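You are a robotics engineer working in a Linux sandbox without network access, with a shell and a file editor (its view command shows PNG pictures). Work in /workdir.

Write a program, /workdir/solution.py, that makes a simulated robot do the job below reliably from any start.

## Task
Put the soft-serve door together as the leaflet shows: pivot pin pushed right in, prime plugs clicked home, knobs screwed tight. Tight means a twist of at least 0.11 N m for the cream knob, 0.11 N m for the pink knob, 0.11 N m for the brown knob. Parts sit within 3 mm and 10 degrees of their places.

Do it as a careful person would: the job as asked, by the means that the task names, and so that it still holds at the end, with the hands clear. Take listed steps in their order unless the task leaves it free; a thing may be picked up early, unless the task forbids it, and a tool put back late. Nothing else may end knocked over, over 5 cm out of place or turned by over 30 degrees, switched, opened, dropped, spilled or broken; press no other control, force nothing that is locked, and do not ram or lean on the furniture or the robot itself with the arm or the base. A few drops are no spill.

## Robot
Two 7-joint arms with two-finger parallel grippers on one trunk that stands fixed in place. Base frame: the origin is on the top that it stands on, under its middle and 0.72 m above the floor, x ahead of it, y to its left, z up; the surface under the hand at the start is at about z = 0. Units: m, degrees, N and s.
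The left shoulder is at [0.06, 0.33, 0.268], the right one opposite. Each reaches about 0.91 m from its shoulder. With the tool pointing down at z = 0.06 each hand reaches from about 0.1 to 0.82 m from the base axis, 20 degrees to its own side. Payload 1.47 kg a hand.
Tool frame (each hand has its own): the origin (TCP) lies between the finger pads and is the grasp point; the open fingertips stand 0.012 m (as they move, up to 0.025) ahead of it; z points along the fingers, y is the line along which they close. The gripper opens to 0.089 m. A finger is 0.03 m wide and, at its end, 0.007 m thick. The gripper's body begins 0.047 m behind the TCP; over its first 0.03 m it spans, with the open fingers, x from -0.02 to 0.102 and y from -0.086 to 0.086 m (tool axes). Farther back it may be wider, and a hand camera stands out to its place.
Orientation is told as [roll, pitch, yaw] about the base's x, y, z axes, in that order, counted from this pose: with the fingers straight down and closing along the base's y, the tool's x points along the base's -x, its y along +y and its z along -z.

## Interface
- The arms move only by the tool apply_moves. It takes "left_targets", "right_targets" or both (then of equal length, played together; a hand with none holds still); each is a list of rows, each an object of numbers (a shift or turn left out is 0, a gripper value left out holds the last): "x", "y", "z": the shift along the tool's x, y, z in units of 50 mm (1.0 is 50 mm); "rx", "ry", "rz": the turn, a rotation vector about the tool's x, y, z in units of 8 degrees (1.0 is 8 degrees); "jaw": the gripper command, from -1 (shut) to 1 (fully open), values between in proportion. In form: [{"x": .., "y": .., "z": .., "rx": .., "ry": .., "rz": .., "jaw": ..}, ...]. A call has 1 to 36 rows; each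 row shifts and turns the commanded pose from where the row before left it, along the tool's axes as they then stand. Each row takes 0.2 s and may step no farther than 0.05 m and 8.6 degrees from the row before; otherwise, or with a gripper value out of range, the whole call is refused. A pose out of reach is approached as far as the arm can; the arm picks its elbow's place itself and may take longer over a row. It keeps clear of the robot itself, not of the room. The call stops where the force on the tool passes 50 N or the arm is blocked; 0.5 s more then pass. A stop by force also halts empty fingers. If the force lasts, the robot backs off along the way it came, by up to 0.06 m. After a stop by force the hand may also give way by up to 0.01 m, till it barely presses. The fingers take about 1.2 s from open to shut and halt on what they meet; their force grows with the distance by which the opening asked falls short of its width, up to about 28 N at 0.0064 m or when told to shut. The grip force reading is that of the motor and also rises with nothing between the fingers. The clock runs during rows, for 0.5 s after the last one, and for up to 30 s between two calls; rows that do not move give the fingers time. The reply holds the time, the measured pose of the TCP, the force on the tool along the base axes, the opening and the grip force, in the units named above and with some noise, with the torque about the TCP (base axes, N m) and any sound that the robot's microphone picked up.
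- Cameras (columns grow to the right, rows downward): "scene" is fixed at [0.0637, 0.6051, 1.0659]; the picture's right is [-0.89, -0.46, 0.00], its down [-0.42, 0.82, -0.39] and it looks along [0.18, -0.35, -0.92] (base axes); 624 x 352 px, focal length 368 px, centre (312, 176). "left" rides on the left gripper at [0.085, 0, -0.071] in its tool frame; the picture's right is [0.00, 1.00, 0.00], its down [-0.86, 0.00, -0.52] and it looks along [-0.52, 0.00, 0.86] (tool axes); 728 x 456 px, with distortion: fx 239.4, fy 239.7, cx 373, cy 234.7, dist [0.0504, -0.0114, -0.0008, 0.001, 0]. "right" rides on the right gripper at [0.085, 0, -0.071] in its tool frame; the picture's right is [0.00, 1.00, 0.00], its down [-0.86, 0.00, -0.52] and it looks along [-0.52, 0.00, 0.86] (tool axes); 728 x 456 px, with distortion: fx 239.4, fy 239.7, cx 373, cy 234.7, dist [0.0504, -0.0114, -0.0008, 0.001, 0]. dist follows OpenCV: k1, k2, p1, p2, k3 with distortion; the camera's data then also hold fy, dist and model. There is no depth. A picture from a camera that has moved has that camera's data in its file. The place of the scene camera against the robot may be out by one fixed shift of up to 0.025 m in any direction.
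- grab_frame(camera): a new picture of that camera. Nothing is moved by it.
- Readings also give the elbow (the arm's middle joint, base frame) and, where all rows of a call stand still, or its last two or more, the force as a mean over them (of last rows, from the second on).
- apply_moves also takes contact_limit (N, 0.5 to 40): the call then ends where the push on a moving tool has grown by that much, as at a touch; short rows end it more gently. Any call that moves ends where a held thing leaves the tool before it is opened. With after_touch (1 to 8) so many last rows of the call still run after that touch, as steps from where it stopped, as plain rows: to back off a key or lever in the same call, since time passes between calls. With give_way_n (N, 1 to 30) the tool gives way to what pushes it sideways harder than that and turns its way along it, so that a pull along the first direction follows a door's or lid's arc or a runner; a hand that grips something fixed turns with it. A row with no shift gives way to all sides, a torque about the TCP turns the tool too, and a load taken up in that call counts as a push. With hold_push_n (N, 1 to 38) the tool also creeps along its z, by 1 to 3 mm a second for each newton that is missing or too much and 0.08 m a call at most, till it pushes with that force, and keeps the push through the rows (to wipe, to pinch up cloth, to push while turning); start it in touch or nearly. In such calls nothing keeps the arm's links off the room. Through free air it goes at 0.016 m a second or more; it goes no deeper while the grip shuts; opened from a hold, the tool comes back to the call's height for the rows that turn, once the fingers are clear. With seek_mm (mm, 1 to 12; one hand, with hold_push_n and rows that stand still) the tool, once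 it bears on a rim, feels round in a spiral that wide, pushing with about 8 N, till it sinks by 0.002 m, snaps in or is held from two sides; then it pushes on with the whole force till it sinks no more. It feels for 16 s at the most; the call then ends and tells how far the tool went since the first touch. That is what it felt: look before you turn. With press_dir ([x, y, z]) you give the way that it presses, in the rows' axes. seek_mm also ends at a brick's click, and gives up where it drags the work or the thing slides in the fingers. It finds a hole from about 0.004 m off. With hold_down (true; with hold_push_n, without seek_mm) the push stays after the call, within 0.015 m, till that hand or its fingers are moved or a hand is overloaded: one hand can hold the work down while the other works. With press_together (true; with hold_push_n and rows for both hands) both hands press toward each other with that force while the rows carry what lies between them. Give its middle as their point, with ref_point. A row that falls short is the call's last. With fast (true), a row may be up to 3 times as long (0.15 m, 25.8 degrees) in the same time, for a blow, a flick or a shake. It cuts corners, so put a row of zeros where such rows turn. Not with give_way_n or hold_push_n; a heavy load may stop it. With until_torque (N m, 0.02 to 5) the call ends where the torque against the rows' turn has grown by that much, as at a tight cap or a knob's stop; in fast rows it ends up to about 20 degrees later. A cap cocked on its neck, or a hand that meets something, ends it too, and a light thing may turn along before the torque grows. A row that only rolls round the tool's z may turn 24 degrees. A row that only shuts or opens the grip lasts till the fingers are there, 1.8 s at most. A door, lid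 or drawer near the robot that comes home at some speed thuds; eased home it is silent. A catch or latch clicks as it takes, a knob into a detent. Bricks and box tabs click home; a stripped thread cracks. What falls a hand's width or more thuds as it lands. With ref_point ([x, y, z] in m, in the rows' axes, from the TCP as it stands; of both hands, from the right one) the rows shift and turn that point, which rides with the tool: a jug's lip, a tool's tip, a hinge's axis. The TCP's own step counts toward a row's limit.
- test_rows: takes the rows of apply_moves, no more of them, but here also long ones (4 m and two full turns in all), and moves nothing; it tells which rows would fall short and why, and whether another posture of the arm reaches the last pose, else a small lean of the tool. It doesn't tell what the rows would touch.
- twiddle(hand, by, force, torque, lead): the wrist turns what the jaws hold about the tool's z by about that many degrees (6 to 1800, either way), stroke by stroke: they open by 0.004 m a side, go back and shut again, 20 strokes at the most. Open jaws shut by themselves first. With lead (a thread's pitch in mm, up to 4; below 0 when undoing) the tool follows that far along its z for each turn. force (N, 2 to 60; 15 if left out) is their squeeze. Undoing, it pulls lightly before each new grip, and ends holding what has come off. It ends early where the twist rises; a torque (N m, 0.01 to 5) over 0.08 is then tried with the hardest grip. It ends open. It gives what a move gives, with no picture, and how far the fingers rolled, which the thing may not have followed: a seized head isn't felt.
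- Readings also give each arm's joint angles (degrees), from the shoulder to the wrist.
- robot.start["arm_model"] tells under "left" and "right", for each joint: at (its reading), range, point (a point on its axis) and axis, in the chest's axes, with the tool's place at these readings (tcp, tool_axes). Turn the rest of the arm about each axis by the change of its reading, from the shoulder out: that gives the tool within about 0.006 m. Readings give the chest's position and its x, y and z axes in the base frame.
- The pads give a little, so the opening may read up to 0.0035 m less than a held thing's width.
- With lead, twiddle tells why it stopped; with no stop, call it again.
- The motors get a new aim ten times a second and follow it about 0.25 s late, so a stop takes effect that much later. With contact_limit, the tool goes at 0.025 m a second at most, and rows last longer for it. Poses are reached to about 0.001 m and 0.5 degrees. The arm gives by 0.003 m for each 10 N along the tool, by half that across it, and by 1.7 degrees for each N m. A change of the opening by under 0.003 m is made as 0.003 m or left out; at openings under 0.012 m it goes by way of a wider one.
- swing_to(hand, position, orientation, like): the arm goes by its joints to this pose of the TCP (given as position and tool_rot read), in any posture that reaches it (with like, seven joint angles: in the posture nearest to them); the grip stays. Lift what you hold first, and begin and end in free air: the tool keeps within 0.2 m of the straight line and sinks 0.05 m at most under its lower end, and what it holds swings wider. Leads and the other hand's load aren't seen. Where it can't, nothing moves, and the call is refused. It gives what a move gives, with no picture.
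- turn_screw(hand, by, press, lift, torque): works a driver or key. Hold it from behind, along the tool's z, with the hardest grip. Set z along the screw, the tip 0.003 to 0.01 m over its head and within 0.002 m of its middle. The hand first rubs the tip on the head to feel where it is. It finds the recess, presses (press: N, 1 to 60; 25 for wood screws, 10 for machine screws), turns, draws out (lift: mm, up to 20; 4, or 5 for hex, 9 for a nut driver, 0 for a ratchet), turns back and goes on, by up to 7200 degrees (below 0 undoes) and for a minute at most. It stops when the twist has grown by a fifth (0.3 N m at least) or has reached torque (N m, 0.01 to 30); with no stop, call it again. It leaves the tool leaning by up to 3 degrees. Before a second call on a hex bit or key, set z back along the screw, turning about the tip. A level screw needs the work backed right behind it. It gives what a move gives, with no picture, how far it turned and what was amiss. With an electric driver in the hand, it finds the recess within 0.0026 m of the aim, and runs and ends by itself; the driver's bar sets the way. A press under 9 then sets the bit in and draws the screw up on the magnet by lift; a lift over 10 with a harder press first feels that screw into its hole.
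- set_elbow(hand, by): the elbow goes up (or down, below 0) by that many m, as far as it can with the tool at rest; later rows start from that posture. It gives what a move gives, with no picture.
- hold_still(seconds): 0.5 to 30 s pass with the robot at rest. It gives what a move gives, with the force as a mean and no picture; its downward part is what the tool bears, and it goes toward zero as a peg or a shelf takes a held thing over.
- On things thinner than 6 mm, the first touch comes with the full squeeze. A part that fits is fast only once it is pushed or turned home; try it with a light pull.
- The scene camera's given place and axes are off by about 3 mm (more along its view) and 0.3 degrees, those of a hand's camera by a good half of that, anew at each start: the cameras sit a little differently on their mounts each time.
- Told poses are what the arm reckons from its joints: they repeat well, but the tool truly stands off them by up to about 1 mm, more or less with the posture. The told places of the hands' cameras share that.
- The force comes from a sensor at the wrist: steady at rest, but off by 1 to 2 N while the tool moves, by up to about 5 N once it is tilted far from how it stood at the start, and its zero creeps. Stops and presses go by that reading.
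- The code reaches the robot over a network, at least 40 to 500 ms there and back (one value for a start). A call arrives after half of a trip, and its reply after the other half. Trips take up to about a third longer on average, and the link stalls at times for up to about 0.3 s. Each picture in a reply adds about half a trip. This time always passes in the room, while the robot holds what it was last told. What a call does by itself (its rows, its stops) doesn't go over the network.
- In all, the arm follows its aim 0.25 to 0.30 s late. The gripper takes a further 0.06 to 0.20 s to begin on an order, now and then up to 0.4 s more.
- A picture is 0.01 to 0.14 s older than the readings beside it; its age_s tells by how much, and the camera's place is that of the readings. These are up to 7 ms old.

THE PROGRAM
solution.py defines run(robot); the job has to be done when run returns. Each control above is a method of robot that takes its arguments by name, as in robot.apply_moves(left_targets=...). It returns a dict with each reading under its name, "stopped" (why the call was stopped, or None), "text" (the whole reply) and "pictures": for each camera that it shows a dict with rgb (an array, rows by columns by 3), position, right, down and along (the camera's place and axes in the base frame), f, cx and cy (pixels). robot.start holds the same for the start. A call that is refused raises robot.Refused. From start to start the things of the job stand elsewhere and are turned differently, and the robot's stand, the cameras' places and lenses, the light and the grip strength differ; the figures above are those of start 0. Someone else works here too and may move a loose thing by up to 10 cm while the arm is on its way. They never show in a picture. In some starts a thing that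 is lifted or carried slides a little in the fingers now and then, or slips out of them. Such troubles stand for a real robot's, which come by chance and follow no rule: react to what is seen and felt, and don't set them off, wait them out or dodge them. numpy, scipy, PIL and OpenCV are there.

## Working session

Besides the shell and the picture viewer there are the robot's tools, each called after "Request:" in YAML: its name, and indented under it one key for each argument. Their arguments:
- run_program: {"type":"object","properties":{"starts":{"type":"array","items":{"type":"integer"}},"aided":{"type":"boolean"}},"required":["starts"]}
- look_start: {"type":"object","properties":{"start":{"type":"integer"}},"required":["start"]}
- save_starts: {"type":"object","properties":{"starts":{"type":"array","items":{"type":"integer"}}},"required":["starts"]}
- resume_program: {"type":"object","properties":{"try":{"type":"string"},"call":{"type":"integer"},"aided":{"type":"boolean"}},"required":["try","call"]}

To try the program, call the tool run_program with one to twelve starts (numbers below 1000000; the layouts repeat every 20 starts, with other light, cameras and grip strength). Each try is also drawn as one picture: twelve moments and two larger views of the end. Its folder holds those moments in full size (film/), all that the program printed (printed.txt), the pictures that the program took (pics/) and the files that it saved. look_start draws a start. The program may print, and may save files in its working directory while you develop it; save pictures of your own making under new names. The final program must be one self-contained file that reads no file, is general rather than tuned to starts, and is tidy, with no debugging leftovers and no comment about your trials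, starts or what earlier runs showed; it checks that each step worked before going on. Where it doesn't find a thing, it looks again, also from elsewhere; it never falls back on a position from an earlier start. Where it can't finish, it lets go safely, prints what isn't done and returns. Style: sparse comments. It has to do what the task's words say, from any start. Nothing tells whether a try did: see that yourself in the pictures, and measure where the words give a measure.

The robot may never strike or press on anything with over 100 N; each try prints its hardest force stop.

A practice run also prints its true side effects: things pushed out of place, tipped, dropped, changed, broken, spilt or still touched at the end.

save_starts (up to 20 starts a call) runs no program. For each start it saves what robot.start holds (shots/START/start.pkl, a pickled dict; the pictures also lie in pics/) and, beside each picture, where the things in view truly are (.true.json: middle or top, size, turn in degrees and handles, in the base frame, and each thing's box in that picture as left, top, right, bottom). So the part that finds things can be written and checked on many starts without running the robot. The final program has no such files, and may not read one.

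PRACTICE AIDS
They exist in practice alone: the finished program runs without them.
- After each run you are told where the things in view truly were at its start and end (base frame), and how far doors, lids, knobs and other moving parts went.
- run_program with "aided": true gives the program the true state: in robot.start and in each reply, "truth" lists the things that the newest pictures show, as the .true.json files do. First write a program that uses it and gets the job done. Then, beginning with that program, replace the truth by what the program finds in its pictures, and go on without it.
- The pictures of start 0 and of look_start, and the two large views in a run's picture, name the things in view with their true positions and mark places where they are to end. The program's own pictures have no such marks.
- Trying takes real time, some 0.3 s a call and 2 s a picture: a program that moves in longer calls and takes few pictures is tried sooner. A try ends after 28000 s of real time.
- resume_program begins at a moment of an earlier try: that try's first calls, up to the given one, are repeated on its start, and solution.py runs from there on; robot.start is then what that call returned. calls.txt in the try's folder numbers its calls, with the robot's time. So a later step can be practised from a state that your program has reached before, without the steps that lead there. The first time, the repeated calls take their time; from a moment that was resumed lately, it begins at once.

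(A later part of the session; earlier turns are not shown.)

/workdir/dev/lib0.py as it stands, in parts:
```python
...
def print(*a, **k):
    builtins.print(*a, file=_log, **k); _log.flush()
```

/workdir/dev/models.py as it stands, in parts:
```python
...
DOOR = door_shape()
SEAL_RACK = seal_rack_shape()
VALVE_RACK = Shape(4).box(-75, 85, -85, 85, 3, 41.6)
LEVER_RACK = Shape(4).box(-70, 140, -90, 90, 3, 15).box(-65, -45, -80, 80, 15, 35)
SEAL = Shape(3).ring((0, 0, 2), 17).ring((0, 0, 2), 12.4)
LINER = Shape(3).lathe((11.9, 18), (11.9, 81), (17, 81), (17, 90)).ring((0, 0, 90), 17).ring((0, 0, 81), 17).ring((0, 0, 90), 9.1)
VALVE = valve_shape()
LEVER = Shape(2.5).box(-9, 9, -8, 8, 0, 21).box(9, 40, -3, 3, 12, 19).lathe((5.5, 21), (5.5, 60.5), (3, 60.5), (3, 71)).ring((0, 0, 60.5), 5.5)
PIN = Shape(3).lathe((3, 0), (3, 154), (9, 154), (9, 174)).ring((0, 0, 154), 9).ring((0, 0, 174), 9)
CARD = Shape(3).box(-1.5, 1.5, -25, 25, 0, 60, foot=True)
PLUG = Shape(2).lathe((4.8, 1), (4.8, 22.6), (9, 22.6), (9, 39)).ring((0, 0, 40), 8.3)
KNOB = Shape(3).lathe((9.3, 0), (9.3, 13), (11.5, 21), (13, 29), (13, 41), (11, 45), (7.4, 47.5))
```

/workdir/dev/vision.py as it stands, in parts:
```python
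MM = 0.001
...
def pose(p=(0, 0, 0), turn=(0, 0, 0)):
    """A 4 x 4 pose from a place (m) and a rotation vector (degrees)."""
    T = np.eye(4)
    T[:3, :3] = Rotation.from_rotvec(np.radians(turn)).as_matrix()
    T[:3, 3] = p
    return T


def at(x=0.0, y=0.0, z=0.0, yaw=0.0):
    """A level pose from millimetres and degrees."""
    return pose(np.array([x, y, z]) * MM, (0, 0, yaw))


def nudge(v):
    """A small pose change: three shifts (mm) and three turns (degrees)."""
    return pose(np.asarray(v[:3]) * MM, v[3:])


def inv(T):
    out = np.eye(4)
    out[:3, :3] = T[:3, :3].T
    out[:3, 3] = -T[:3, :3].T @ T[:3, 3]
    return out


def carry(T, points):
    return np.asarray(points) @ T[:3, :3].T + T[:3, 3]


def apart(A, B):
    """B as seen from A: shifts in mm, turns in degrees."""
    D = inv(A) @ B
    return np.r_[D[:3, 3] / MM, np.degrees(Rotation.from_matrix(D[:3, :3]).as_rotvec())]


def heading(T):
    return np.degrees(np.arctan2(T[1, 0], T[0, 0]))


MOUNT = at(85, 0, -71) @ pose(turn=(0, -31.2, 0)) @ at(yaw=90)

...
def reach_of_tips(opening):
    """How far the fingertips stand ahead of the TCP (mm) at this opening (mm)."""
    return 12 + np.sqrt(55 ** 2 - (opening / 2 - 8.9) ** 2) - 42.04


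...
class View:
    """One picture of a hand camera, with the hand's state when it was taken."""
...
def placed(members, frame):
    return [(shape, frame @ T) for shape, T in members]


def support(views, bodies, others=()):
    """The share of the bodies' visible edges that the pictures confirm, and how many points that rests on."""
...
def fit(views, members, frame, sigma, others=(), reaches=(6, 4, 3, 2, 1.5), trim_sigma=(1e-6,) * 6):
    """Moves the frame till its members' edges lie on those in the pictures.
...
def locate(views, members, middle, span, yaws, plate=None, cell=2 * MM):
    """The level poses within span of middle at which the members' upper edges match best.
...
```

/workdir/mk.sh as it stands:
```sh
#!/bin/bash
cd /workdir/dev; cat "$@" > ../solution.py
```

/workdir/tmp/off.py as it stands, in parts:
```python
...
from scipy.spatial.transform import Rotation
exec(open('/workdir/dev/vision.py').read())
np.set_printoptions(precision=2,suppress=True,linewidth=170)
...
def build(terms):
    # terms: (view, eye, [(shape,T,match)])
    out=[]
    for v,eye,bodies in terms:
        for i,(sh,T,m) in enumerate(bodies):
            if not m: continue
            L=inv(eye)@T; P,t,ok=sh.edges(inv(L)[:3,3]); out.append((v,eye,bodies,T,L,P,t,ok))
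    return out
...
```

```bash
cd /workdir
cat > dev/hand.py <<'EOF'


class Trouble(Exception):
    """A step did not go as planned."""


class Hand:
    """One arm with its gripper and camera."""

    def __init__(self, robot, side):
        self.robot, self.side = robot, side
        model = robot.start['arm_model'][side]
        chest = np.array(robot.start['chest position'])
        self.zero, self.limits = np.array(model['at']), np.array(model['range'])
        self.pivots = np.array(model['point']) + chest
        self.axes = np.array(model['axis']) / np.linalg.norm(model['axis'], axis=1)[:, None]
        self.rest = pose(np.array(model['tcp']) + chest)
        self.rest[:3, :3] = np.array(model['tool_axes']).T
        self.base = self.pivots[0, :2]
        self.trim = np.eye(4)
        self.note(robot.start)
        self.aim = self.pose

    def note(self, reply):
        self.pose = pose(reply[self.side + '_position'])
        self.pose[:3, :3] = Rotation.from_euler('xyz', reply[self.side + '_tool_rot'], degrees=True).as_matrix() @ DOWN[:3, :3]
        self.opening = reply[self.side + '_opening'] / MM
        self.stopped, self.text = reply.get('stopped'), reply.get('text', '')
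        note(self, reply)  # dev

    def chain(self, joints):
        T, points, axes = np.eye(4), [], []
        for p, a, angle in zip(self.pivots, self.axes, joints - self.zero):
            points.append(carry(T, p))
            axes.append(T[:3, :3] @ a)
            T = T @ pose(p, a * angle) @ pose(-p)
        return T @ self.rest, np.array(points), np.array(axes)

    def posture(self, goal):
        """Joint angles that reach the goal with the elbow upright."""
        out = goal[:2, 3] - self.base
        q = np.array([np.degrees(np.arctan2(out[1], out[0])) * self.axes[0, 2], -10, 0, 110, 0, 80, 0.0])
        q[6] = apart(self.chain(q)[0], goal)[3:] @ (self.rest[:3, :3].T @ self.axes[6])
        free = [0, 1, 3, 4, 5, 6]
        for _ in range(60):
            T, points, axes = self.chain(q)
            miss = np.r_[goal[:3, 3] - T[:3, 3], 0.3 * T[:3, :3] @ np.radians(apart(T, goal)[3:])]
            if np.linalg.norm(miss) < 2e-4:
                break
            J = np.vstack([np.cross(axes, T[:3, 3] - points).T, 0.3 * axes.T])[:, free]
            step = np.degrees(np.linalg.solve(J.T @ J + 1e-4 * np.eye(6), J.T @ miss))
            q[free] += step * min(1, 15 / np.abs(step).max())
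        q[6] = (q[6] + 180) % 360 - 180
        return q

    def reaches(self, goal):
        q = self.posture(goal)
        margin = np.array([5, 5, 5, 2.5, 5, 5, 15])
        camera = carry(goal, (0.1, 0, -0.06))[:2]
        return (np.all((q > self.limits[:, 0] + margin) & (q < self.limits[:, 1] - margin))
                and np.abs(apart(self.chain(q)[0], goal)).max() < 1 and np.linalg.norm(camera - self.base) > 0.17)

    def swing(self, goal):
        angles = Rotation.from_matrix((goal @ DOWN)[:3, :3]).as_euler('xyz', degrees=True)
        self.note(self.robot.swing_to(hand=self.side, position=goal[:3, 3].tolist(), orientation=angles.tolist(),
                                      like=self.posture(goal).tolist()))
        self.aim = self.pose if self.stopped else goal

    def play(self, rows, **options):
        self.note(self.robot.apply_moves(**{self.side + '_targets': rows}, **options))

    def move(self, goal, stride=45, **options):
        """Goes in a straight line; tells whether it got there unstopped."""
        start = self.aim
        way = apart(start, goal)
        n = min(36, int(max(np.linalg.norm(way[:3]) / stride, np.linalg.norm(way[3:]) / 8)) + 1)
        poses = [start @ nudge(way * i / n) for i in range(n + 1)]
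        self.play([dict(zip(('x', 'y', 'z', 'rx', 'ry', 'rz'), (apart(a, b) / (50, 50, 50, 8, 8, 8)).tolist()))
                   for a, b in zip(poses, poses[1:])], **options)
        if not self.stopped:
            self.aim = goal
        elif "row's line" in self.stopped:
            self.aim = start @ nudge(way * (apart(start, self.pose)[:3] @ way[:3]) / max(way[:3] @ way[:3], 1e-6))
        else:
            self.aim = self.pose
        return not self.stopped

    def rise(self):
        if height(self.aim) < CRUISE - 5:
            self.move(lifted_to(self.aim, CRUISE))

    def travel(self, goal):
        """Goes up, across and down to the goal."""
        self.rise()
        self.swing(lifted_to(goal, max(CRUISE, height(goal))))
        if height(goal) < CRUISE - 1 and not self.stopped:
            self.move(goal)

    def jaws(self, width):
        self.play([{'jaw': float(np.clip(width / 44.4 - 1, -1, 1))}])
        if self.stopped:
            self.aim = self.pose

    def look(self):
        reply = self.robot.grab_frame(camera=self.side)
        seen(self, reply)  # dev
        return View(reply['pictures'][self.side], self.pose[:3, 3], self.opening, self.trim)
EOF
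python3 - <<'EOF'
s=open('/workdir/dev/vision.py').read()
s=s.replace('''MOUNT = at(85''','''def height(T):
    return T[2, 3] / MM


def raised(T, mm):
    return at(z=mm) @ T


def lifted_to(T, z):
    return raised(T, z - height(T))


DOWN = pose(turn=(0, 180, 0))
CRUISE = 320
MOUNT = at(85''')
open('/workdir/dev/vision.py','w').write(s)
EOF
cat > dev/debug.py <<'EOF'
import builtins, pickle, sys
np.set_printoptions(precision=1, suppress=True, linewidth=200)
_log = open('log.txt', 'w'); REC = []; STATE = dict(clock=0, truth=None)
def log(*a):
    builtins.print(f"{STATE['clock']:.0f}", *a, file=_log); _log.flush()
def brief(T):
    return np.r_[T[:3, 3] / MM, Rotation.from_matrix((T @ DOWN)[:3, :3]).as_euler('xyz', degrees=True)]
def flat(T): return np.r_[T[:3, 3] / MM, heading(T)]
def note(h, reply):
    STATE['clock'] = reply['clock']
    extra = [l for l in h.text.split('\n') if not l.startswith(('left_', 'right_', 'clock', 'chest', 'left joints', 'right joints'))]
    f = sys._getframe(2); names = []
    while f and len(names) < 3: names.append(f.f_code.co_name); f = f.f_back
    log('   ', '<'.join(n for n in names if n != 'play'), brief(h.pose), 'w', round(h.opening, 1), reply[h.side + '_grip_force'], 'F', reply[h.side + '_force'], 'q', np.round(reply[h.side + '_joint angles']).astype(int), ' | '.join(extra)[:400])
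def seen(h, reply):
    STATE['truth'] = reply.get('truth')
    REC.append(dict(side=h.side, tcp=h.pose[:3, 3].copy(), opening=h.opening, trim=h.trim.copy(), truth=reply.get('truth'), clock=STATE['clock'], tag=None))
    log('    picture', len(REC) - 1)
def tag(name, **k):
    REC[-1].update(tag=name, **k); pickle.dump(REC, open('rec.pkl', 'wb'))
def truth(word, near):
    c = [t for t in STATE['truth'] or [] if word in t['name']]
    if not c: return None
    t = min(c, key=lambda t: np.linalg.norm(np.array(t['centre']) - near))
    return np.array(t['centre']) * 1000, t['yaw'], t['tilt']
EOF
cat > dev/job.py <<'EOF'


@dataclass
class Kind:
    """How one sort of part is handled. Lengths in mm, along the part's axis from its leading end."""
    shape: Shape
    length: float
    width: float     # between the fingers
    spread: float    # opening that clears it
    tips: float      # where the fingertips go
    sunk: float      # depth in the rack
    entry: float     # depth in the door
    spins: tuple     # turns of the hand about the part that may be used
    symmetry: float  # degrees after which it looks the same; 0 for round


ANY = (0, 30, -30, 60, -60, 90, -90, 135, -135, 180)
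KINDS = {
    'seal': Kind(SEAL, 4, 21, 45, -3, 5, 7, (0, 180), 0),
    'liner': Kind(LINER, 90, 34, 46, 81.6, 35, 79, ANY, 0),
    'valve': Kind(VALVE, 82, 25, 38, 65, 35, 55, (0, 30, -30, 50, -50, 180), 180),
    'lever': Kind(LEVER, 71, 11, 26, 26, 9, 21, (0, 30, -30), 360),
    'pin': Kind(PIN, 174, 6, 22, 103, 12, 154, (0,), 360),
    'card': Kind(CARD, 60, 3, 20, 42, 20, 12, (-90, 90), 360),
    'plug': Kind(PLUG, 40, 18, 30, 25, 23, 22, ANY, 0),
    'knob': Kind(KNOB, 48, 26, 40, 24, 12, 6, ANY, 0),
}
ALONG_Y = pose(turn=(90, 0, 0))


class Stand:
    """The door or a rack, with the parts that are on it."""

    def __init__(self, name, shape, plate=None):
        self.name, self.shape, self.plate = name, shape, plate
        self.frame = None
        self.parts = {}

    def members(self):
        return [(self.shape, np.eye(4))] + [(part.kind.shape, place) for part, place in self.parts.items()]

    def bodies(self):
        return [] if self.frame is None else placed(self.members(), self.frame)


class Part:
    def __init__(self, name, rack, slot, seat):
        self.name, self.sort = name, name.split()[-1]
        self.kind = KINDS[self.sort]
        self.rack, self.slot, self.seat = rack, slot, seat
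        rack.parts[self] = slot

    def grip(self, spin=0, lean=0):
        """The tool's pose in the part's frame."""
        ahead = reach_of_tips(self.kind.width)
        if self.sort == 'pin':
            return inv(ALONG_Y) @ at(0, -self.kind.tips, ahead - 7, 90) @ DOWN
        tips = self.kind.tips + 8 * np.sin(np.radians(lean))
        return at(z=tips, yaw=180 + spin) @ DOWN @ pose(turn=(0, -lean, 0)) @ at(z=-ahead)


class Job:
    def __init__(self, robot):
        self.robot = robot
        self.hand = None
        self.door = Stand('door', DOOR)
        seals = Stand('seal rack', SEAL_RACK, (-30, 30, -85, 85, 11))
        valves = Stand('valve rack', VALVE_RACK, (-75, 85, -85, 85, 41.6))
        levers = Stand('lever rack', LEVER_RACK, (-70, 140, -90, 90, 15))
        self.racks = seals, valves, levers
        rows = {'left': 55, 'middle': 0, 'right': -55}.items()
        self.todo = [Part(f'{side} seal', seals, at(0, y, 19), at(0, y, 122)) for side, y in rows]
        self.todo += [Part(f'{side} liner', valves, at(55, y, 7), at(0, y, 46)) for side, y in rows]
        self.todo += [Part(f'{side} valve', valves, at(0, y, 7), at(0, y, 81)) for side, y in rows]
        self.todo += [Part(f'{side} lever', levers, at(0, y, 6), at(-32.3, y, 137.5)) for side, y in rows]
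        self.todo += [Part('pivot pin', levers, at(125, 84, 32.5) @ ALONG_Y, at(-32.3, 74, 147.7) @ ALONG_Y)]
        self.todo += [Part(f'{name} card', levers, at(-55, y0, 15), at(42.7, y, 122)) for name, y0, y in (('vanilla', -40, 55), ('chocolate', 40, -55))]
        self.todo += [Part(f'{side} plug', valves, at(-50, 28 * s, 19), at(2, 102 * s, 103)) for side, s in (('left', 1), ('right', -1))]
        self.todo += [Part(f'{name} knob', levers, at(70, y0, 15), at(-32.3, y, 203)) for name, y0, y in (('cream', 0, 55), ('pink', -55, 0), ('brown', 55, -55))]

    def around(self, stand=None):
        return [body for other in (self.door, *self.racks) if other is not stand for body in other.bodies()]

    def find(self, stand, views, middle, span, yaws):
        members, others, found = stand.members(), self.around(stand), []
        for _, guess in locate(views, members, middle, span, yaws, stand.plate):
            frame = fit(views, members, guess, (10, 10, 2, 0.05, 0.05, 5), others)[0]
            found.append((*support(views, placed(members, frame), others), frame))
        share, count, frame = max(found, key=lambda f: f[0])
        log('FIND', stand.name, flat(frame), [(round(f[0], 2), f[1]) for f in found])  # dev
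        if share > 0.45 and count > 80:
            stand.frame = frame
            return True
        return False

    def survey(self):
        hands = [Hand(self.robot, side) for side in ('left', 'right')]
        views = []
        for hand in sorted(hands, key=lambda h: abs(h.pose[1, 3])):
            hand.travel(at(320, 300 * np.sign(hand.base[1]), 360, 180) @ DOWN)
            views.append(hand.look())
        if not self.find(self.door, views, (0.27, 0), (0.15, 0.5), np.arange(-40, 41, 2)):
            raise Trouble('the door was not found')
        spare, self.hand = sorted(hands, key=lambda h: h.base[1] * self.door.frame[1, 3])
        spare.travel(at(300, 500 * np.sign(spare.base[1]), 360, 180) @ DOWN)
        for rack in self.racks:
            if not self.find(rack, views, (0.25, self.door.frame[1, 3]), (0.25, 0.5), np.arange(-90, 90, 3)):
                raise Trouble(f'the {rack.name} was not found')
        self.calibrate()

    def calibrate(self):
        hand, door, views = self.hand, self.door, []
        for yaw in (120, 180, 240):
            goal = door.frame @ at(5, 0, 230, yaw) @ DOWN
            hand.move(goal) if views else hand.travel(goal)
            views.append(hand.look())
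        door.frame, hand.trim = fit(views, door.members(), lifted_to(door.frame, 0), (5, 5, 0.7, 0.02, 0.02, 2),
                                    reaches=(8, 5, 3, 2, 1.5), trim_sigma=(1.7, 1.7, 1.7, 0.17, 0.17, 0.17))
        log('CAL', flat(door.frame), apart(np.eye(4), hand.trim).round(2).tolist(), support(views, door.bodies()))  # dev
        tag('cal', frame=door.frame)  # dev

    def seat_for(self, part, grip):
        """The part's pose in the door, turned where that makes no difference so that the camera is on the far side."""
        seat = self.door.frame @ part.seat
        off = (heading(self.door.frame) - heading(seat @ grip) + 180) % 360 - 180
        step = part.kind.symmetry
        return seat @ at(yaw=off if step == 0 else step * round(off / step))

    def grips(self, part):
        options = [(spin, lean) for spin in part.kind.spins for lean in (0, 6, 11, 16, 21)]
        for spin, lean in sorted(options, key=lambda o: 0.08 * abs(o[0]) + o[1]):
            grip = part.grip(spin, lean)
            if self.hand.reaches(part.rack.frame @ part.slot @ grip) and self.hand.reaches(self.seat_for(part, grip) @ grip):
                log('GRIP', spin, lean)  # dev
                yield grip

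    def refit(self, part):
        rack, view = part.rack, self.hand.look()
        others = self.around(rack)
        frame = fit([view], rack.members(), lifted_to(rack.frame, 0), (6, 6, 0.4, 0.02, 0.02, 3), others, (10, 7, 4, 3, 2, 1.5))[0]
        share = support([view], placed(rack.members(), frame), others)
        own = support([view], [(part.kind.shape, frame @ part.slot)], others + placed(rack.members(), frame))
        log('REFIT', apart(rack.frame, frame), np.round(share, 2).tolist(), np.round(own, 2).tolist(), 'at', flat(frame @ part.slot), truth(part.sort, (frame @ part.slot)[:3, 3]))  # dev
        tag('rack', part=part.name, frame=frame, slot=part.slot, present=[p.name for p in rack.parts])  # dev
        if share[0] < 0.4:
            raise Trouble('rack moved')
        rack.frame = frame

    def pick(self, part):
        hand, kind = self.hand, part.kind
        grip = next(self.grips(part))

        def over(mm):
            return raised(part.rack.frame @ part.slot @ grip, mm)

        hand.travel(over(max(60, 145 - height(over(0)))))
        hand.jaws(kind.spread)
        self.refit(part)
        hand.move(over(max(60, 145 - height(over(0)))))
        if not hand.move(over(25), contact_limit=4):
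            raise Trouble('touched on the way down')
        self.refit(part)
        if not hand.move(over(0), contact_limit=4):
            raise Trouble('touched on the way down')
        hand.jaws(kind.width if part.sort == 'seal' else 0)
        if abs(hand.opening - kind.width) > 2.5:
            raise Trouble('grip missed')
        del part.rack.parts[part]
        grip = inv(part.rack.frame @ part.slot) @ hand.pose
        self.peek(part, grip, 'gripped')
        hand.move(raised(hand.aim, kind.sunk + 8), contact_limit=12)
        self.peek(part, grip, 'lifted')
        return grip

    def peek(self, part, grip, name):
        self.hand.look()
        T = self.hand.pose @ inv(grip)
        centre = carry(T, (15.5 * MM * (part.sort == 'lever'), 0, part.kind.length / 2 * MM))
        t = truth(part.sort, centre)
        log('HELD', name, round(self.hand.opening, 1), t and (self.hand.pose[:3, :3].T @ (t[0] - centre / MM), round((t[1] + 90 - heading(T) + 180) % 360 - 180), t[2]))
        tag(name, part=part.name, grip=grip, door=self.door.frame)

    def insert(self, part, grip):
        hand, kind = self.hand, part.kind
        seat = self.seat_for(part, grip)

        def out(mm):
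            return seat @ at(z=mm) @ grip

        hand.travel(out(kind.entry + 10))
        self.peek(part, grip, 'hover')
        if abs(hand.opening - kind.width) > 2.5:
            raise Trouble('dropped')
        goal = {'seal': 7, 'pin': 69, 'plug': 10}.get(part.sort, -3)
        hand.move(out(goal), contact_limit=14 if part.sort == 'plug' else 6)
        left = (inv(seat) @ hand.pose @ inv(grip))[2, 3] / MM
        log('LEFT', round(left, 1))
        if left > max(goal, 0) + 2.5:
            self.peek(part, grip, 'stuck')
            raise Trouble('stuck')
        self.peek(part, grip, 'seated')
        hand.jaws(kind.spread - 2)
        if part.sort == 'pin':
            self.push_pin(part)
        if part.sort == 'plug':
            self.press_plug(part)
        self.door.parts[part] = inv(self.door.frame) @ seat
        hand.move(raised(hand.aim, 45))
        hand.look()
        tag('done', part=part.name, door=self.door.frame, seat=seat)

    def push_pin(self, part):
        hand = self.hand
        home = self.door.frame @ at(-32.3, -115, 163, 90) @ DOWN
        hand.move(raised(hand.aim, 35))
        hand.move(raised(home @ at(80), 38))
        hand.jaws(0)
        hand.move(home @ at(80), contact_limit=4)
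        hand.move(home @ at(-5), contact_limit=12)
        log('PUSHED', apart(home, hand.pose))
        hand.move(home @ at(10))

    def press_plug(self, part):
        hand = self.hand
        home = self.door.frame @ part.seat @ at(z=40 + reach_of_tips(0), yaw=180) @ DOWN
        hand.move(raised(hand.aim, 35))
        hand.move(raised(home, 25))
        hand.jaws(0)
        hand.move(raised(home, -12), contact_limit=35)
        log('PRESSED', apart(home, hand.pose), 'snap' in hand.text)


def run(robot):
    job = Job(robot)
    job.survey()
    for part in job.todo:
        log('PART', part.name)
        try:
            job.insert(part, job.pick(part))
        except (Trouble, robot.Refused) as trouble:
            log('TROUBLE', part.name, trouble)
            print('TROUBLE', part.name, trouble)
            job.hand.look(); tag('trouble', part=part.name)
            return
EOF
cat > dev/head.py <<'EOF'
from dataclasses import dataclass

import cv2
import numpy as np
from scipy.spatial.transform import Rotation

EOF
./mk.sh head.py debug.py vision.py models.py hand.py job.py; python3 -c "exec(open('solution.py').read().replace('log.txt','/dev/null'))"
```

```text
(no output)
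```

Request:
run_program:
  starts: [8,5,1,14]
  aided: true

```text
start 8: the program ran to its end; ended at 504 s after 324 calls; force stops 0; side effects: ss card0 is still touched; picture: runs/014_start8/film.png
truly, at the start (base frame, m): spout seal middle [0.384, 0.522, 0.021], turned -95.0 degrees; spout liner middle [0.125, 0.579, 0.052], turned -89.0 degrees; draw valve middle [0.07, 0.578, 0.048], turned -89.0 degrees; draw lever middle [0.23, -0.028, 0.042], turned -88.0 degrees; spout seal middle [0.379, 0.467, 0.021], turned -95.0 degrees; spout liner middle [0.126, 0.524, 0.052], turned -89.0 degrees; draw valve middle [0.071, 0.523, 0.048], turned -89.0 degrees; draw lever middle [0.233, -0.083, 0.042], turned -88.0 degrees; spout seal middle [0.375, 0.412, 0.021], turned -95.0 degrees; spout liner middle [0.127, 0.469, 0.052], turned -89.0 degrees; draw valve middle [0.072, 0.468, 0.048], turned -89.0 degrees; draw lever middle [0.235, -0.138, 0.042], turned -88.0 degrees; pivot pin middle [0.342, -0.082, 0.032], turned 16.0 degrees; vanilla card middle [0.164, -0.126, 0.045], turned -88.0 degrees; chocolate card middle [0.16, -0.046, 0.045], turned -88.0 degrees; cream knob middle [0.287, -0.081, 0.039], turned -88.0 degrees
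truly, at the end (base frame, m): spout seal middle [0.235, 0.305, 0.124], turned -94.0 degrees; spout liner middle [0.236, 0.305, 0.091], turned -90.0 degrees; draw valve middle [0.236, 0.305, 0.122], turned -90.0 degrees; draw lever middle [0.219, 0.305, 0.173], turned -90.0 degrees; spout seal middle [0.236, 0.249, 0.124], turned -89.0 degrees; spout liner middle [0.236, 0.249, 0.091], turned -89.0 degrees; draw valve middle [0.236, 0.249, 0.122], turned -91.0 degrees; draw lever middle [0.218, 0.25, 0.173], turned -90.0 degrees; spout seal middle [0.236, 0.195, 0.124], turned -89.0 degrees; spout liner middle [0.236, 0.195, 0.091], turned -120.0 degrees; draw valve middle [0.236, 0.195, 0.122], turned -90.0 degrees; draw lever middle [0.219, 0.195, 0.173], turned -89.0 degrees; pivot pin middle [0.203, 0.237, 0.147], turned 1.0 degrees; vanilla card middle [0.279, 0.304, 0.163], turned -90.0 degrees; chocolate card middle [0.16, -0.046, 0.045], turned -88.0 degrees; cream knob middle [0.287, -0.081, 0.039], turned -88.0 degrees
TROUBLE vanilla card stuck

start 5: the program ran to its end; ended at 356 s after 274 calls; force stops 0; side effects: ss lever2 is still touched; picture: runs/014_start5/film.png
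truly, at the start (base frame, m): spout seal middle [0.384, 0.04, 0.021], turned -109.0 degrees; spout liner middle [0.215, 0.117, 0.052], turned -88.0 degrees; draw valve middle [0.16, 0.115, 0.048], turned -88.0 degrees; draw lever middle [0.192, -0.467, 0.042], turned -98.0 degrees; spout seal middle [0.366, -0.012, 0.021], turned -109.0 degrees; spout liner middle [0.217, 0.062, 0.052], turned -88.0 degrees; draw valve middle [0.162, 0.06, 0.048], turned -88.0 degrees; draw lever middle [0.184, -0.522, 0.042], turned -98.0 degrees; spout seal middle [0.348, -0.064, 0.021], turned -109.0 degrees; draw valve middle [0.164, 0.005, 0.048], turned -88.0 degrees; draw lever middle [0.176, -0.576, 0.042], turned -98.0 degrees; pivot pin middle [0.292, -0.541, 0.032], turned 5.0 degrees; vanilla card middle [0.108, -0.551, 0.045], turned -98.0 degrees; chocolate card middle [0.12, -0.472, 0.045], turned -98.0 degrees; cream knob middle [0.238, -0.53, 0.039], turned -98.0 degrees; pink knob middle [0.23, -0.584, 0.039], turned -98.0 degrees
truly, at the end (base frame, m): spout seal middle [0.235, -0.195, 0.124], turned -93.0 degrees; spout liner middle [0.235, -0.194, 0.091], turned -92.0 degrees; draw valve middle [0.236, -0.194, 0.122], turned -90.0 degrees; draw lever middle [0.219, -0.194, 0.173], turned -90.0 degrees; spout seal middle [0.235, -0.249, 0.124], turned -89.0 degrees; spout liner middle [0.235, -0.25, 0.091], turned -90.0 degrees; draw valve middle [0.235, -0.249, 0.122], turned -90.0 degrees; draw lever middle [0.219, -0.249, 0.173], turned -90.0 degrees; spout seal middle [0.235, -0.304, 0.124], turned -89.0 degrees; spout liner middle [0.236, -0.305, 0.091], turned -90.0 degrees; draw valve middle [0.236, -0.305, 0.122], turned -90.0 degrees; draw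 lever middle [0.219, -0.304, 0.193], turned -91.0 degrees; pivot pin middle [0.292, -0.541, 0.032], turned 5.0 degrees; vanilla card middle [0.108, -0.551, 0.045], turned -98.0 degrees; chocolate card middle [0.12, -0.472, 0.045], turned -98.0 degrees; cream knob middle [0.238, -0.53, 0.039], turned -98.0 degrees
TROUBLE right lever stuck

start 1: the program ran to its end; ended at 94 s after 65 calls; force stops 0; side effects: none; picture: runs/014_start1/film.png
truly, at the start (base frame, m): spout seal middle [0.327, 0.556, 0.021], turned -109.0 degrees; spout liner middle [0.108, 0.602, 0.052], turned -76.0 degrees; draw valve middle [0.054, 0.589, 0.048], turned -76.0 degrees; draw lever middle [0.201, 0.01, 0.042], turned -77.0 degrees; spout seal middle [0.309, 0.504, 0.021], turned -109.0 degrees; spout liner middle [0.121, 0.549, 0.052], turned -76.0 degrees; draw valve middle [0.067, 0.536, 0.048], turned -76.0 degrees; draw lever middle [0.213, -0.044, 0.042], turned -77.0 degrees; spout seal middle [0.291, 0.452, 0.021], turned -109.0 degrees; spout liner middle [0.134, 0.495, 0.052], turned -76.0 degrees; draw valve middle [0.08, 0.482, 0.048], turned -76.0 degrees; draw lever middle [0.225, -0.098, 0.042], turned -77.0 degrees; pivot pin middle [0.321, -0.023, 0.032], turned 26.0 degrees; vanilla card middle [0.153, -0.099, 0.045], turned -77.0 degrees; chocolate card middle [0.136, -0.02, 0.045], turned -77.0 degrees; cream knob middle [0.266, -0.032, 0.039], turned -77.0 degrees
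truly, at the end (base frame, m): spout seal middle [0.328, 0.555, 0.021], turned -109.0 degrees; draw lever middle [0.201, 0.01, 0.042], turned -77.0 degrees; spout seal middle [0.235, 0.251, 0.124], turned -90.0 degrees; draw lever middle [0.213, -0.044, 0.042], turned -77.0 degrees; spout seal middle [0.291, 0.452, 0.021], turned -109.0 degrees; spout liner middle [0.134, 0.495, 0.052], turned -76.0 degrees; draw lever middle [0.225, -0.098, 0.042], turned -77.0 degrees; pivot pin middle [0.321, -0.023, 0.032], turned 26.0 degrees; vanilla card middle [0.153, -0.099, 0.045], turned -77.0 degrees; chocolate card middle [0.136, -0.02, 0.045], turned -77.0 degrees; cream knob middle [0.266, -0.032, 0.039], turned -77.0 degrees; pink knob middle [0.278, -0.086, 0.039], turned -77.0 degrees; brown knob middle [0.254, 0.021, 0.039], turned -77.0 degrees; prime plug middle [0.025, 0.497, 0.039], turned -76.0 degrees; seal rest middle [0.309, 0.504, 0.01], turned -109.0 degrees; valve rack middle [0.072, 0.537, 0.021], turned -76.0 degrees
TROUBLE right seal touched on the way down

start 14: the program ran to its end; ended at 182 s after 147 calls; force stops 0; side effects: none; picture: runs/014_start14/film.png
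truly, at the start (base frame, m): spout seal middle [0.327, 0.18, 0.021], turned -89.0 degrees; spout liner middle [0.188, 0.196, 0.052], turned -71.0 degrees; draw valve middle [0.136, 0.178, 0.048], turned -71.0 degrees; draw lever middle [0.21, -0.424, 0.042], turned -71.0 degrees; spout seal middle [0.327, 0.125, 0.021], turned -89.0 degrees; spout liner middle [0.206, 0.144, 0.052], turned -71.0 degrees; draw valve middle [0.154, 0.126, 0.048], turned -71.0 degrees; draw lever middle [0.227, -0.476, 0.042], turned -71.0 degrees; spout seal middle [0.328, 0.07, 0.021], turned -89.0 degrees; spout liner middle [0.224, 0.091, 0.052], turned -71.0 degrees; draw valve middle [0.172, 0.074, 0.048], turned -71.0 degrees; draw lever middle [0.245, -0.528, 0.042], turned -71.0 degrees; pivot pin middle [0.332, -0.444, 0.032], turned 33.0 degrees; vanilla card middle [0.173, -0.537, 0.045], turned -71.0 degrees; chocolate card middle [0.148, -0.461, 0.045], turned -71.0 degrees; cream knob middle [0.279, -0.458, 0.039], turned -71.0 degrees
truly, at the end (base frame, m): spout seal middle [0.236, -0.096, 0.124], turned -91.0 degrees; spout liner middle [0.235, -0.095, 0.091], turned -78.0 degrees; draw valve middle [0.136, 0.178, 0.048], turned -71.0 degrees; draw lever middle [0.21, -0.424, 0.042], turned -71.0 degrees; spout seal middle [0.236, -0.15, 0.124], turned -90.0 degrees; spout liner middle [0.236, -0.15, 0.091], turned -90.0 degrees; draw valve middle [0.154, 0.126, 0.048], turned -71.0 degrees; draw lever middle [0.227, -0.476, 0.042], turned -71.0 degrees; spout seal middle [0.235, -0.206, 0.124], turned -89.0 degrees; spout liner middle [0.235, -0.206, 0.091], turned -82.0 degrees; draw valve middle [0.172, 0.074, 0.048], turned -71.0 degrees; draw lever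 middle [0.245, -0.528, 0.042], turned -71.0 degrees; pivot pin middle [0.332, -0.444, 0.032], turned 33.0 degrees; vanilla card middle [0.173, -0.537, 0.045], turned -71.0 degrees; chocolate card middle [0.148, -0.461, 0.045], turned -71.0 degrees; cream knob middle [0.279, -0.458, 0.039], turned -71.0 degrees
TROUBLE left valve it found no way there; nothing moved
```

```bash
cd /workdir; for s in 8 5 1 14; do echo == $s; grep -e CAL -e PART -e "HELD hover" -e "HELD lifted" -e LEFT -e TROUBLE -e "GRIP [^0]" -e "GRIP 0 [^0]" runs/014_start$s/log.txt | awk '/PART/{printf "\n"} {$1=""; printf "%s;", $0}' | sed 's/array//g; s/  */ /g; s/HELD//g; s/PART//' ; echo; done; grep -e REFIT runs/014_start8/log.txt | head -24 | sed 's/array//g; s/  */ /g'
```

```text
== 8
 CAL [235.4 250. 0.2 -0.3] [-0.95, -0.93, 0.53, -0.01, -0.12, -0.06] (np.float64(0.7550879871836039), 1585);
  left seal;  lifted 21.7 (([0.8, 0.6, 0.4]), 0, 0);  hover 21.7 (([ 1. , -0.1, 0.5]), 0, 0); LEFT 7.5;
  middle seal;  lifted 21.1 (([ 0.1, 0.7, -0.1]), 0, 0);  hover 21.1 (([0.9, 0.8, 0. ]), 0, 0); LEFT 7.0;
  right seal;  lifted 21.7 (([ 0.9, 0.3, -1.1]), 0, 0);  hover 21.7 (([ 0.7, 0.2, -0.4]), 0, 0); LEFT 6.6;
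  left liner;  lifted 33.5 (([ 0.9, 0.2, -0.4]), 0, 0);  hover 33.5 (([ 0.3, 0.1, -0.9]), 0, 0); LEFT -0.6;
  middle liner;  lifted 33.5 (([ 0.6, 0.1, -0.1]), 0, 0);  hover 33.5 (([ 0.7, 0. , -0.5]), 0, 0); LEFT -0.4;
  right liner; GRIP 30 11;  lifted 33.5 (([ 1.1, 0.4, -1. ]), 0, 0);  hover 33.5 (([ 0.4, -0.5, -0.3]), 0, 0); LEFT -0.8;
  left valve;  lifted 24.8 (([0.5, 0.4, 0.3]), 0, 0);  hover 24.8 (([ 0.4, 0.1, -0.1]), 0, 1); LEFT -0.5;
  middle valve; GRIP 30 6;  lifted 24.8 (([ 0.6, 0.2, -0.4]), 0, 0);  hover 24.8 (([ 0.3, 0.4, -0.6]), 0, 0); LEFT -0.6;
  right valve; GRIP 50 16;  lifted 24.8 (([ 0.3, -0.4, -0. ]), 0, 0);  hover 24.8 (([-0.3, -0.2, -0.5]), 0, 0); LEFT -0.6;
  left lever;  lifted 10.9 (([0.2, 0.1, 0.5]), 1, 0);  hover 10.9 (([-0.2, -0.2, 0.6]), 0, 0); LEFT -0.3;
  middle lever;  lifted 10.9 (([-0.3, 0.2, -0.2]), 1, 0);  hover 10.9 (([0.3, 0.5, 0. ]), 1, 0); LEFT -0.9;
  right lever;  lifted 10.9 (([0.3, 0.6, 0.2]), 1, 0);  hover 10.9 (([-0.2, 0.7, -0.8]), 1, 0); LEFT -0.7;
  pivot pin;  lifted 5.6 (([0.5, 0.2, 0.5]), -109, 90);  hover 5.6 (([0.4, 1. , 1.2]), -179, 90); LEFT 68.4;
  vanilla card; GRIP -90 0;  lifted 2.8 (([ 0.2, -0.3, 0.5]), 0, 0);  hover 2.8 (([1. , 0.2, 0.7]), 1, 0); LEFT 11.2; TROUBLE vanilla card stuck;
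== 5
 CAL [ 235.5 -250. 0.2 -0.1] [-0.99, 1.42, 2.45, -0.03, -0.04, -0.01] (np.float64(0.7847871621422164), 1584);
  left seal;  lifted 22.0 (([ 0.6, -0.4, 0.1]), 0, 0);  hover 22.0 (([ 0.7, -0.4, -0.7]), 0, 0); LEFT 6.3;
  middle seal;  lifted 21.3 (([ 0. , 0.3, -0.7]), 0, 0);  hover 21.3 (([ 0.3, -0.5, -0.2]), 0, 0); LEFT 7.5;
  right seal;  lifted 19.6 (([ 0.3, 0.7, -0.6]), 0, 0);  hover 19.6 (([ 0.4, -0.1, -1.2]), 0, 0); LEFT 7.5;
  left liner;  lifted 33.6 (([ 0.4, 0.6, -0.3]), 0, 0);  hover 33.6 (([ 0.2, -0.1, 0.4]), 0, 0); LEFT -0.5;
  middle liner;  lifted 33.6 (([ 0.2, 0.2, -0.4]), 0, 0);  hover 33.6 (([-0.2, 0.1, -0.7]), 0, 0); LEFT -0.3;
  right liner;  lifted 33.6 (([ 0.4, 0. , -0. ]), 0, 0);  hover 33.6 (([-0.3, 0.4, -0. ]), 0, 0); LEFT -0.4;
  left valve;  lifted 24.9 (([ 0.7, -0.2, -0.6]), 0, 0);  hover 24.9 (([ 0.4, -0.9, -0.6]), 0, 0); LEFT -0.7;
  middle valve;  lifted 24.9 (([ 0. , -0.2, -0.3]), 0, 0);  hover 24.9 (([-0.4, -0.9, -0.7]), 0, 0); LEFT -0.7;
  right valve;  lifted 24.9 (([-0. , 1. , 0.3]), 0, 0);  hover 24.9 (([ 0.3, 0.3, -0.6]), 0, 0); LEFT -0.5;
  left lever; GRIP 0 11;  lifted 10.8 (([ 0.2, -0.5, -0.7]), -1, 0);  hover 10.8 (([ 0.2, -0.1, 0.4]), 0, 0); LEFT -1.1;
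  middle lever;  lifted 10.8 (([ 0.4, -0.7, 1.1]), -1, 0);  hover 10.8 (([ 0. , -0.8, 0. ]), 0, 0); LEFT -0.3;
  right lever;  lifted 10.8 (([ 0.3, -0.3, 0.4]), -1, 0);  hover 10.8 (([-0.1, -0.9, 0.8]), -1, 0); LEFT 20.8; TROUBLE right lever stuck;
== 1
 CAL [235.4 250.6 -0.2 -0. ] [1.22, -0.72, -1.88, -0.04, 0.17, 0.08] (np.float64(0.7081196229751432), 1587);
  left seal;  lifted 21.2 (([ 1.7, 1.6, 13. ]), 0, 0);  hover 21.2 (([ 56.4, -146.3, 119.3]), -19, 0); LEFT 6.9;
  middle seal;  lifted 21.6 (([ 0.6, 0.4, -0.5]), 0, 0);  hover 21.6 (([ 0.7, 0.1, -0.5]), 0, 0); LEFT 7.1;
  right seal; TROUBLE right seal touched on the way down;
== 14
 CAL [ 235.8 -149.7 -0.1 -0.2] [-0.44, 0.8, -0.49, 0.06, 0.03, 0.03] (np.float64(0.6710400460089074), 1576);
  left seal;  lifted 21.1 (([ 0.8, 0.1, -1.2]), 1, 0);  hover 21.1 (([-0.2, 0.5, -0.8]), 0, 0); LEFT 6.8;
  middle seal;  lifted 21.6 (([1.1, 0.6, 0.3]), 1, 0);  hover 21.6 (([ 0.5, -0.3, -0.4]), 0, 0); LEFT 7.2;
  right seal;  lifted 21.1 (([ 0.9, 0.4, -0.5]), 0, 0);  hover 21.1 (([ 0.4, 0.7, -0.1]), 0, 0); LEFT 6.9;
  left liner;  lifted 33.6 (([-0. , 0.7, -2.2]), 1, 0);  hover 32.9 (([-0.4, 0.6, -1. ]), 10, 0); LEFT -1.2;
  middle liner;  lifted 33.6 (([ 0.3, 0.2, -0.3]), 1, 0);  hover 33.6 (([-0.5, -0.1, -0.9]), 0, 0); LEFT -0.6;
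  right liner;  lifted 33.6 (([ 0.4, 1.3, -0.9]), 1, 1);  hover 33.6 (([-0.4, 0.5, -1.1]), 0, 1); LEFT -1.0;
  left valve; TROUBLE left valve it found no way there; nothing moved;
35 REFIT [-0.5 2. 1.2 -0. -0. -0. ] [0.82, 444.0] [1.0, 76.0] at [383.3 521.5 19.1 -4.9] (([384., 522., 21.]), -95.0, 0)
41 REFIT [-0.3 0.2 -0.2 0. -0. -0. ] [0.68, 420.0] [0.91, 76.0] at [383. 521.7 18.9 -4.9] (([384., 522., 21.]), -95.0, 0)
66 REFIT [ 0.2 -0.1 0.1 -0. -0. 0. ] [0.8, 368.0] [1.0, 76.0] at [378.5 466.7 18.9 -4.9] (([379., 467., 21.]), -95.0, 0)
71 REFIT [ 0.1 0.1 -0.1 -0. -0. -0. ] [0.69, 346.0] [0.92, 76.0] at [378.7 466.9 18.8 -4.9] (([379., 467., 21.]), -95.0, 0)
97 REFIT [-0.1 0. -0.1 -0. -0. -0.2] [0.72, 292.0] [0.99, 76.0] at [373.7 412.1 18.7 -5.1] (([375., 412., 21.]), -95.0, 0)
103 REFIT [ 0.2 0.3 -0.1 -0. -0. 0.2] [0.65, 281.0] [0.88, 76.0] at [374.1 412.4 18.6 -4.9] (([375., 412., 21.]), -95.0, 0)
129 REFIT [ 0.5 0.8 2. -0. -0. 0.3] [0.82, 817.0] [0.72, 119.0] at [124.3 579. 6.9 0.9] (([125., 579., 52.]), -89.0, 0)
133 REFIT [-0.1 -0.1 -0.2 -0. 0. 0. ] [0.79, 758.0] [0.75, 125.0] at [124.2 578.9 6.7 0.9] (([125., 579., 52.]), -89.0, 0)
163 REFIT [ 0.1 0.3 -0.2 -0. -0. -0.1] [0.84, 674.0] [0.72, 119.0] at [125.2 524.2 6.5 0.8] (([126., 524., 52.]), -89.0, 0)
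167 REFIT [ 0.2 0.1 0. -0. -0. -0.1] [0.79, 572.0] [0.72, 125.0] at [125.3 524.2 6.5 0.7] (([126., 524., 52.]), -89.0, 0)
197 REFIT [ 0.3 -0.2 -0.1 -0. -0. -0. ] [0.86, 680.0] [0.77, 126.0] at [126.3 469. 6.5 0.7] (([127., 469., 52.]), -89.0, 0)
201 REFIT [-0. -0.4 -0.3 -0. 0. 0.1] [0.84, 617.0] [0.78, 130.0] at [126.3 468.7 6.2 0.8] (([127., 469., 52.]), -89.0, 0)
232 REFIT [-0.2 0.1 0.8 0. -0. 0. ] [0.87, 554.0] [0.88, 96.0] at [ 69.6 578. 6.9 0.8] (([ 70., 578., 48.]), -89.0, 0)
236 REFIT [ 0. -0.3 -0.1 0. -0. 0. ] [0.87, 521.0] [0.83, 100.0] at [ 69.5 577.8 6.8 0.8] (([ 70., 578., 48.]), -89.0, 0)
266 REFIT [ 0.3 0.2 0. -0. -0. 0. ] [0.88, 429.0] [0.85, 93.0] at [ 70.7 523. 6.8 0.9] (([ 71., 523., 48.]), -89.0, 0)
270 REFIT [-0.1 -0.4 -0.2 -0. -0. 0. ] [0.85, 365.0] [0.85, 97.0] at [ 70.6 522.6 6.6 0.9] (([ 71., 523., 48.]), -89.0, 0)
300 REFIT [ 0.3 0.2 -0.2 -0. -0. -0. ] [0.84, 312.0] [0.86, 91.0] at [ 71.7 467.8 6.4 0.9] (([ 72., 468., 48.]), -89.0, 0)
304 REFIT [ 0.1 -0.2 0.1 -0. -0. -0. ] [0.79, 300.0] [0.81, 93.0] at [ 71.8 467.6 6.5 0.9] (([ 72., 468., 48.]), -89.0, 0)
334 REFIT [ 0.6 1.3 -0.9 -0. -0. 0.1] [0.74, 810.0] [0.79, 143.0] at [214.8 -29.2 6.4 2.1] (([230., -28., 42.]), -88.0, 0)
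340 REFIT [-0.1 -0.1 -0. -0. 0. 0. ] [0.76, 668.0] [0.81, 139.0] at [214.8 -29.3 6.4 2.1] (([230., -28., 42.]), -88.0, 0)
366 REFIT [ 0.3 0.1 -0.1 -0. -0. -0.1] [0.73, 671.0] [0.76, 141.0] at [217.1 -84.1 6.3 2. ] (([233., -83., 42.]), -88.0, 0)
372 REFIT [ 0.1 -0.1 -0.3 -0. 0. -0. ] [0.78, 552.0] [0.8, 141.0] at [217.2 -84.1 6. 2. ] (([233., -83., 42.]), -88.0, 0)
400 REFIT [-0.2 -0.1 0.1 -0. 0. 0.2] [0.72, 586.0] [0.74, 141.0] at [ 219. -139.3 6.1 2.2] (([ 235., -138., 42.]), -88.0, 0)
405 REFIT [ 0.2 0.1 -0.1 -0. 0. -0.1] [0.83, 398.0] [0.8, 139.0] at [ 219.1 -139.2 6. 2. ] (([ 235., -138., 42.]), -88.0, 0)
```

```bash
cd /workdir && grep -A100 "PART left seal" runs/014_start1/log.txt | grep -v picture | cut -c1-250 | sed 's/array//g; s/  */ /g' | sed -n '6,26p;50,70p'; tail -n 8 runs/014_start14/log.txt | cut -c1-250
```

```text
33 jaws<pick [325.6 559.8 144.9 0.1 -0.1 161. ] w 45.2 0.0 F [-0.1, 0.4, 0.8] q [-37 -16 -4 148 -2 48 -59] head pan, tilt: [25.8, 62.6]
33 REFIT [ 1.1 -3.3 0.4 0. -0. -0. ] [0.81, 444.0] [0.99, 76.0] at [326.1 556.6 18.7 -19.2] (([327., 556., 21.]), -109.0, 0)
35 move<pick [326. 556.5 144.8 0.1 -0.1 160.9] w 45.2 0.0 F [-0.2, 0.2, 0.7] q [-37 -16 -4 148 -2 48 -58] head pan, tilt: [25.8, 62.6]
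39 move<pick [325.8 556.6 65.5 0.1 -0.1 160.9] w 45.2 0.0 F [0.3, 0.3, 0.8] q [-36 -4 -5 153 -1 32 -59] head pan, tilt: [25.8, 62.6]
39 REFIT [-0.1 -0.3 0.1 0. 0. -0. ] [0.64, 428.0] [0.93, 76.0] at [325.9 556.4 18.8 -19.2] (([327., 556., 21.]), -109.0, 0)
41 move<pick [325.4 556.5 40.9 0.1 -0.1 160.9] w 45.2 0.1 F [0.0, -0.2, 0.8] q [-36 0 -5 154 0 26 -60] head pan, tilt: [25.8, 62.6]
42 jaws<pick [325.1 556.3 40.9 0.1 -0.1 160.9] w 22.0 1.3 F [0.1, -0.3, 1.5] q [-36 0 -5 154 0 26 -60] head pan, tilt: [25.8, 62.6]
42 HELD gripped 22.0 (([ 1.5, 1. , -0.2]), 0, 0)
44 move<pick [326. 556.9 54.1 -0.1 -0. 161. ] w 21.2 0.6 F [-0.2, 0.0, 0.7] q [-36 -2 -5 154 0 29 -59] head pan, tilt: [25.8, 62.6]
44 HELD lifted 21.2 (([ 1.7, 1.6, 13. ]), 0, 0)
47 move<rise [325.3 556.1 319.5 -0.2 -0. 161. ] w 21.2 0.1 F [-0.2, -0.5, 0.2] q [-37 -26 -2 126 -1 79 -58] head pan, tilt: [25.8, 62.6]
49 swing<travel<insert [ 233.9 304.7 319.6 -0.1 -0.1 -179.9] w 21.2 0.0 F [-0.2, 0.1, 0.8] q [ 8 -62 0 146 0 96 8] head pan, tilt: [25.8, 62.6]
50 move<travel [ 234.6 305.2 160.6 0. -0.2 -179.9] w 21.2 0.0 F [-0.3, 0.2, 0.6] q [ 7 -67 1 174 1 74 8] head pan, tilt: [25.8, 62.6]
50 HELD hover 21.2 (([ 56.4, -146.3, 119.3]), -19, 0)
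52 move<insert [ 234.4 305. 150.8 0. -0.1 -179.9] w 21.2 0.1 F [-0.1, -0.2, 0.7] q [ 7 -67 1 175 1 72 8] head pan, tilt: [25.8, 62.6]
52 LEFT 6.9
52 HELD seated 21.2 (([ 56.3, -146.5, 109.6]), -19, 0)
54 jaws<insert [ 234.3 305. 150.7 0. -0.1 -179.9] w 43.2 0.1 F [-0.1, -0.2, 0.8] q [ 7 -67 1 175 1 72 8] head pan, tilt: [25.8, 62.6]
55 move<insert [ 234.8 305.6 195.8 0. 0. -179.9] w 43.2 0.1 F [-0.1, -0.3, 0.5] q [ 7 -67 1 168 1 80 7] head pan, tilt: [25.8, 62.6]
55 PART middle seal
55 GRIP 0 0
82 GRIP 0 0
83 move<rise [235.4 250.5 320. 0. 0.1 179.8] w 42.4 0.0 F [-0.2, -0.3, 0.3] q [ 22 -58 1 144 1 94 23] head pan, tilt: [25.8, 62.6]
85 swing<travel<pick [290.1 452.8 319.9 0.1 -0.1 160.6] w 42.4 0.1 F [-0.1, 0.0, 0.6] q [-26 -43 -1 138 -1 86 -47] head pan, tilt: [25.8, 62.6]
87 move<travel [289.7 452.5 145.7 0.1 -0.3 160.5] w 42.4 0.1 F [0.4, -0.2, 0.7] q [-25 -38 -3 164 -2 54 -46] head pan, tilt: [25.8, 62.6]
88 jaws<pick [289.9 452.6 145.5 0. -0.2 160.5] w 45.6 0.1 F [-0.2, 0.1, 0.7] q [-25 -38 -3 164 -2 54 -46] head pan, tilt: [25.8, 62.6]
88 REFIT [-0.1 0.5 -0.4 -0. -0. 0.2] [0.71, 292.0] [1.0, 76.0] at [290.1 453.1 18.6 -19.2] (([291., 452., 21.]), -109.0, 0)
90 move<pick [289.9 452.6 145.5 0. -0.2 160.5] w 45.6 0.0 F [0.0, 0.1, 0.7] q [-25 -38 -3 164 -2 54 -46] head pan, tilt: [25.8, 62.6]
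94 move<pick [291. 453.6 75.4 0.2 -0.1 160.5] w 45.6 0.0 F [0.4, 0.9, 1.6] q [-25 -25 -4 169 -3 36 -46] head pan, tilt: [25.8, 62.6] | stopped in row 2 (left hand): the force on the tool changed by as much as was asked; the commanded pose
94 TROUBLE right seal touched on the way down
179     jaws<insert [ 235.5 -205.3  151.     0.     0.   179.8] w 43.9 0.1 F [-0.2, -0.1, -0.1] q [ 35 -52   1 170   1  62  35] head pan, tilt: [-21.5, 63.1]
180     move<insert [ 235.6 -205.5  195.6    0.     0.1  179.7] w 43.9 0.0 F [0.0, 0.0, -0.3] q [ 34 -55   1 164   1  71  35] head pan, tilt: [-21.5, 63.1]
180     picture 46
180 PART left valve
180 GRIP 0 0
181     move<rise [ 235.9 -205.5  319.6    0.     0.1  179.7] w 43.9 0.0 F [0.0, 0.0, -0.3] q [ 34 -53   1 143   0  90  35] head pan, tilt: [-21.5, 63.1]
181 TROUBLE left valve it found no way there; nothing moved
181     picture 47
```

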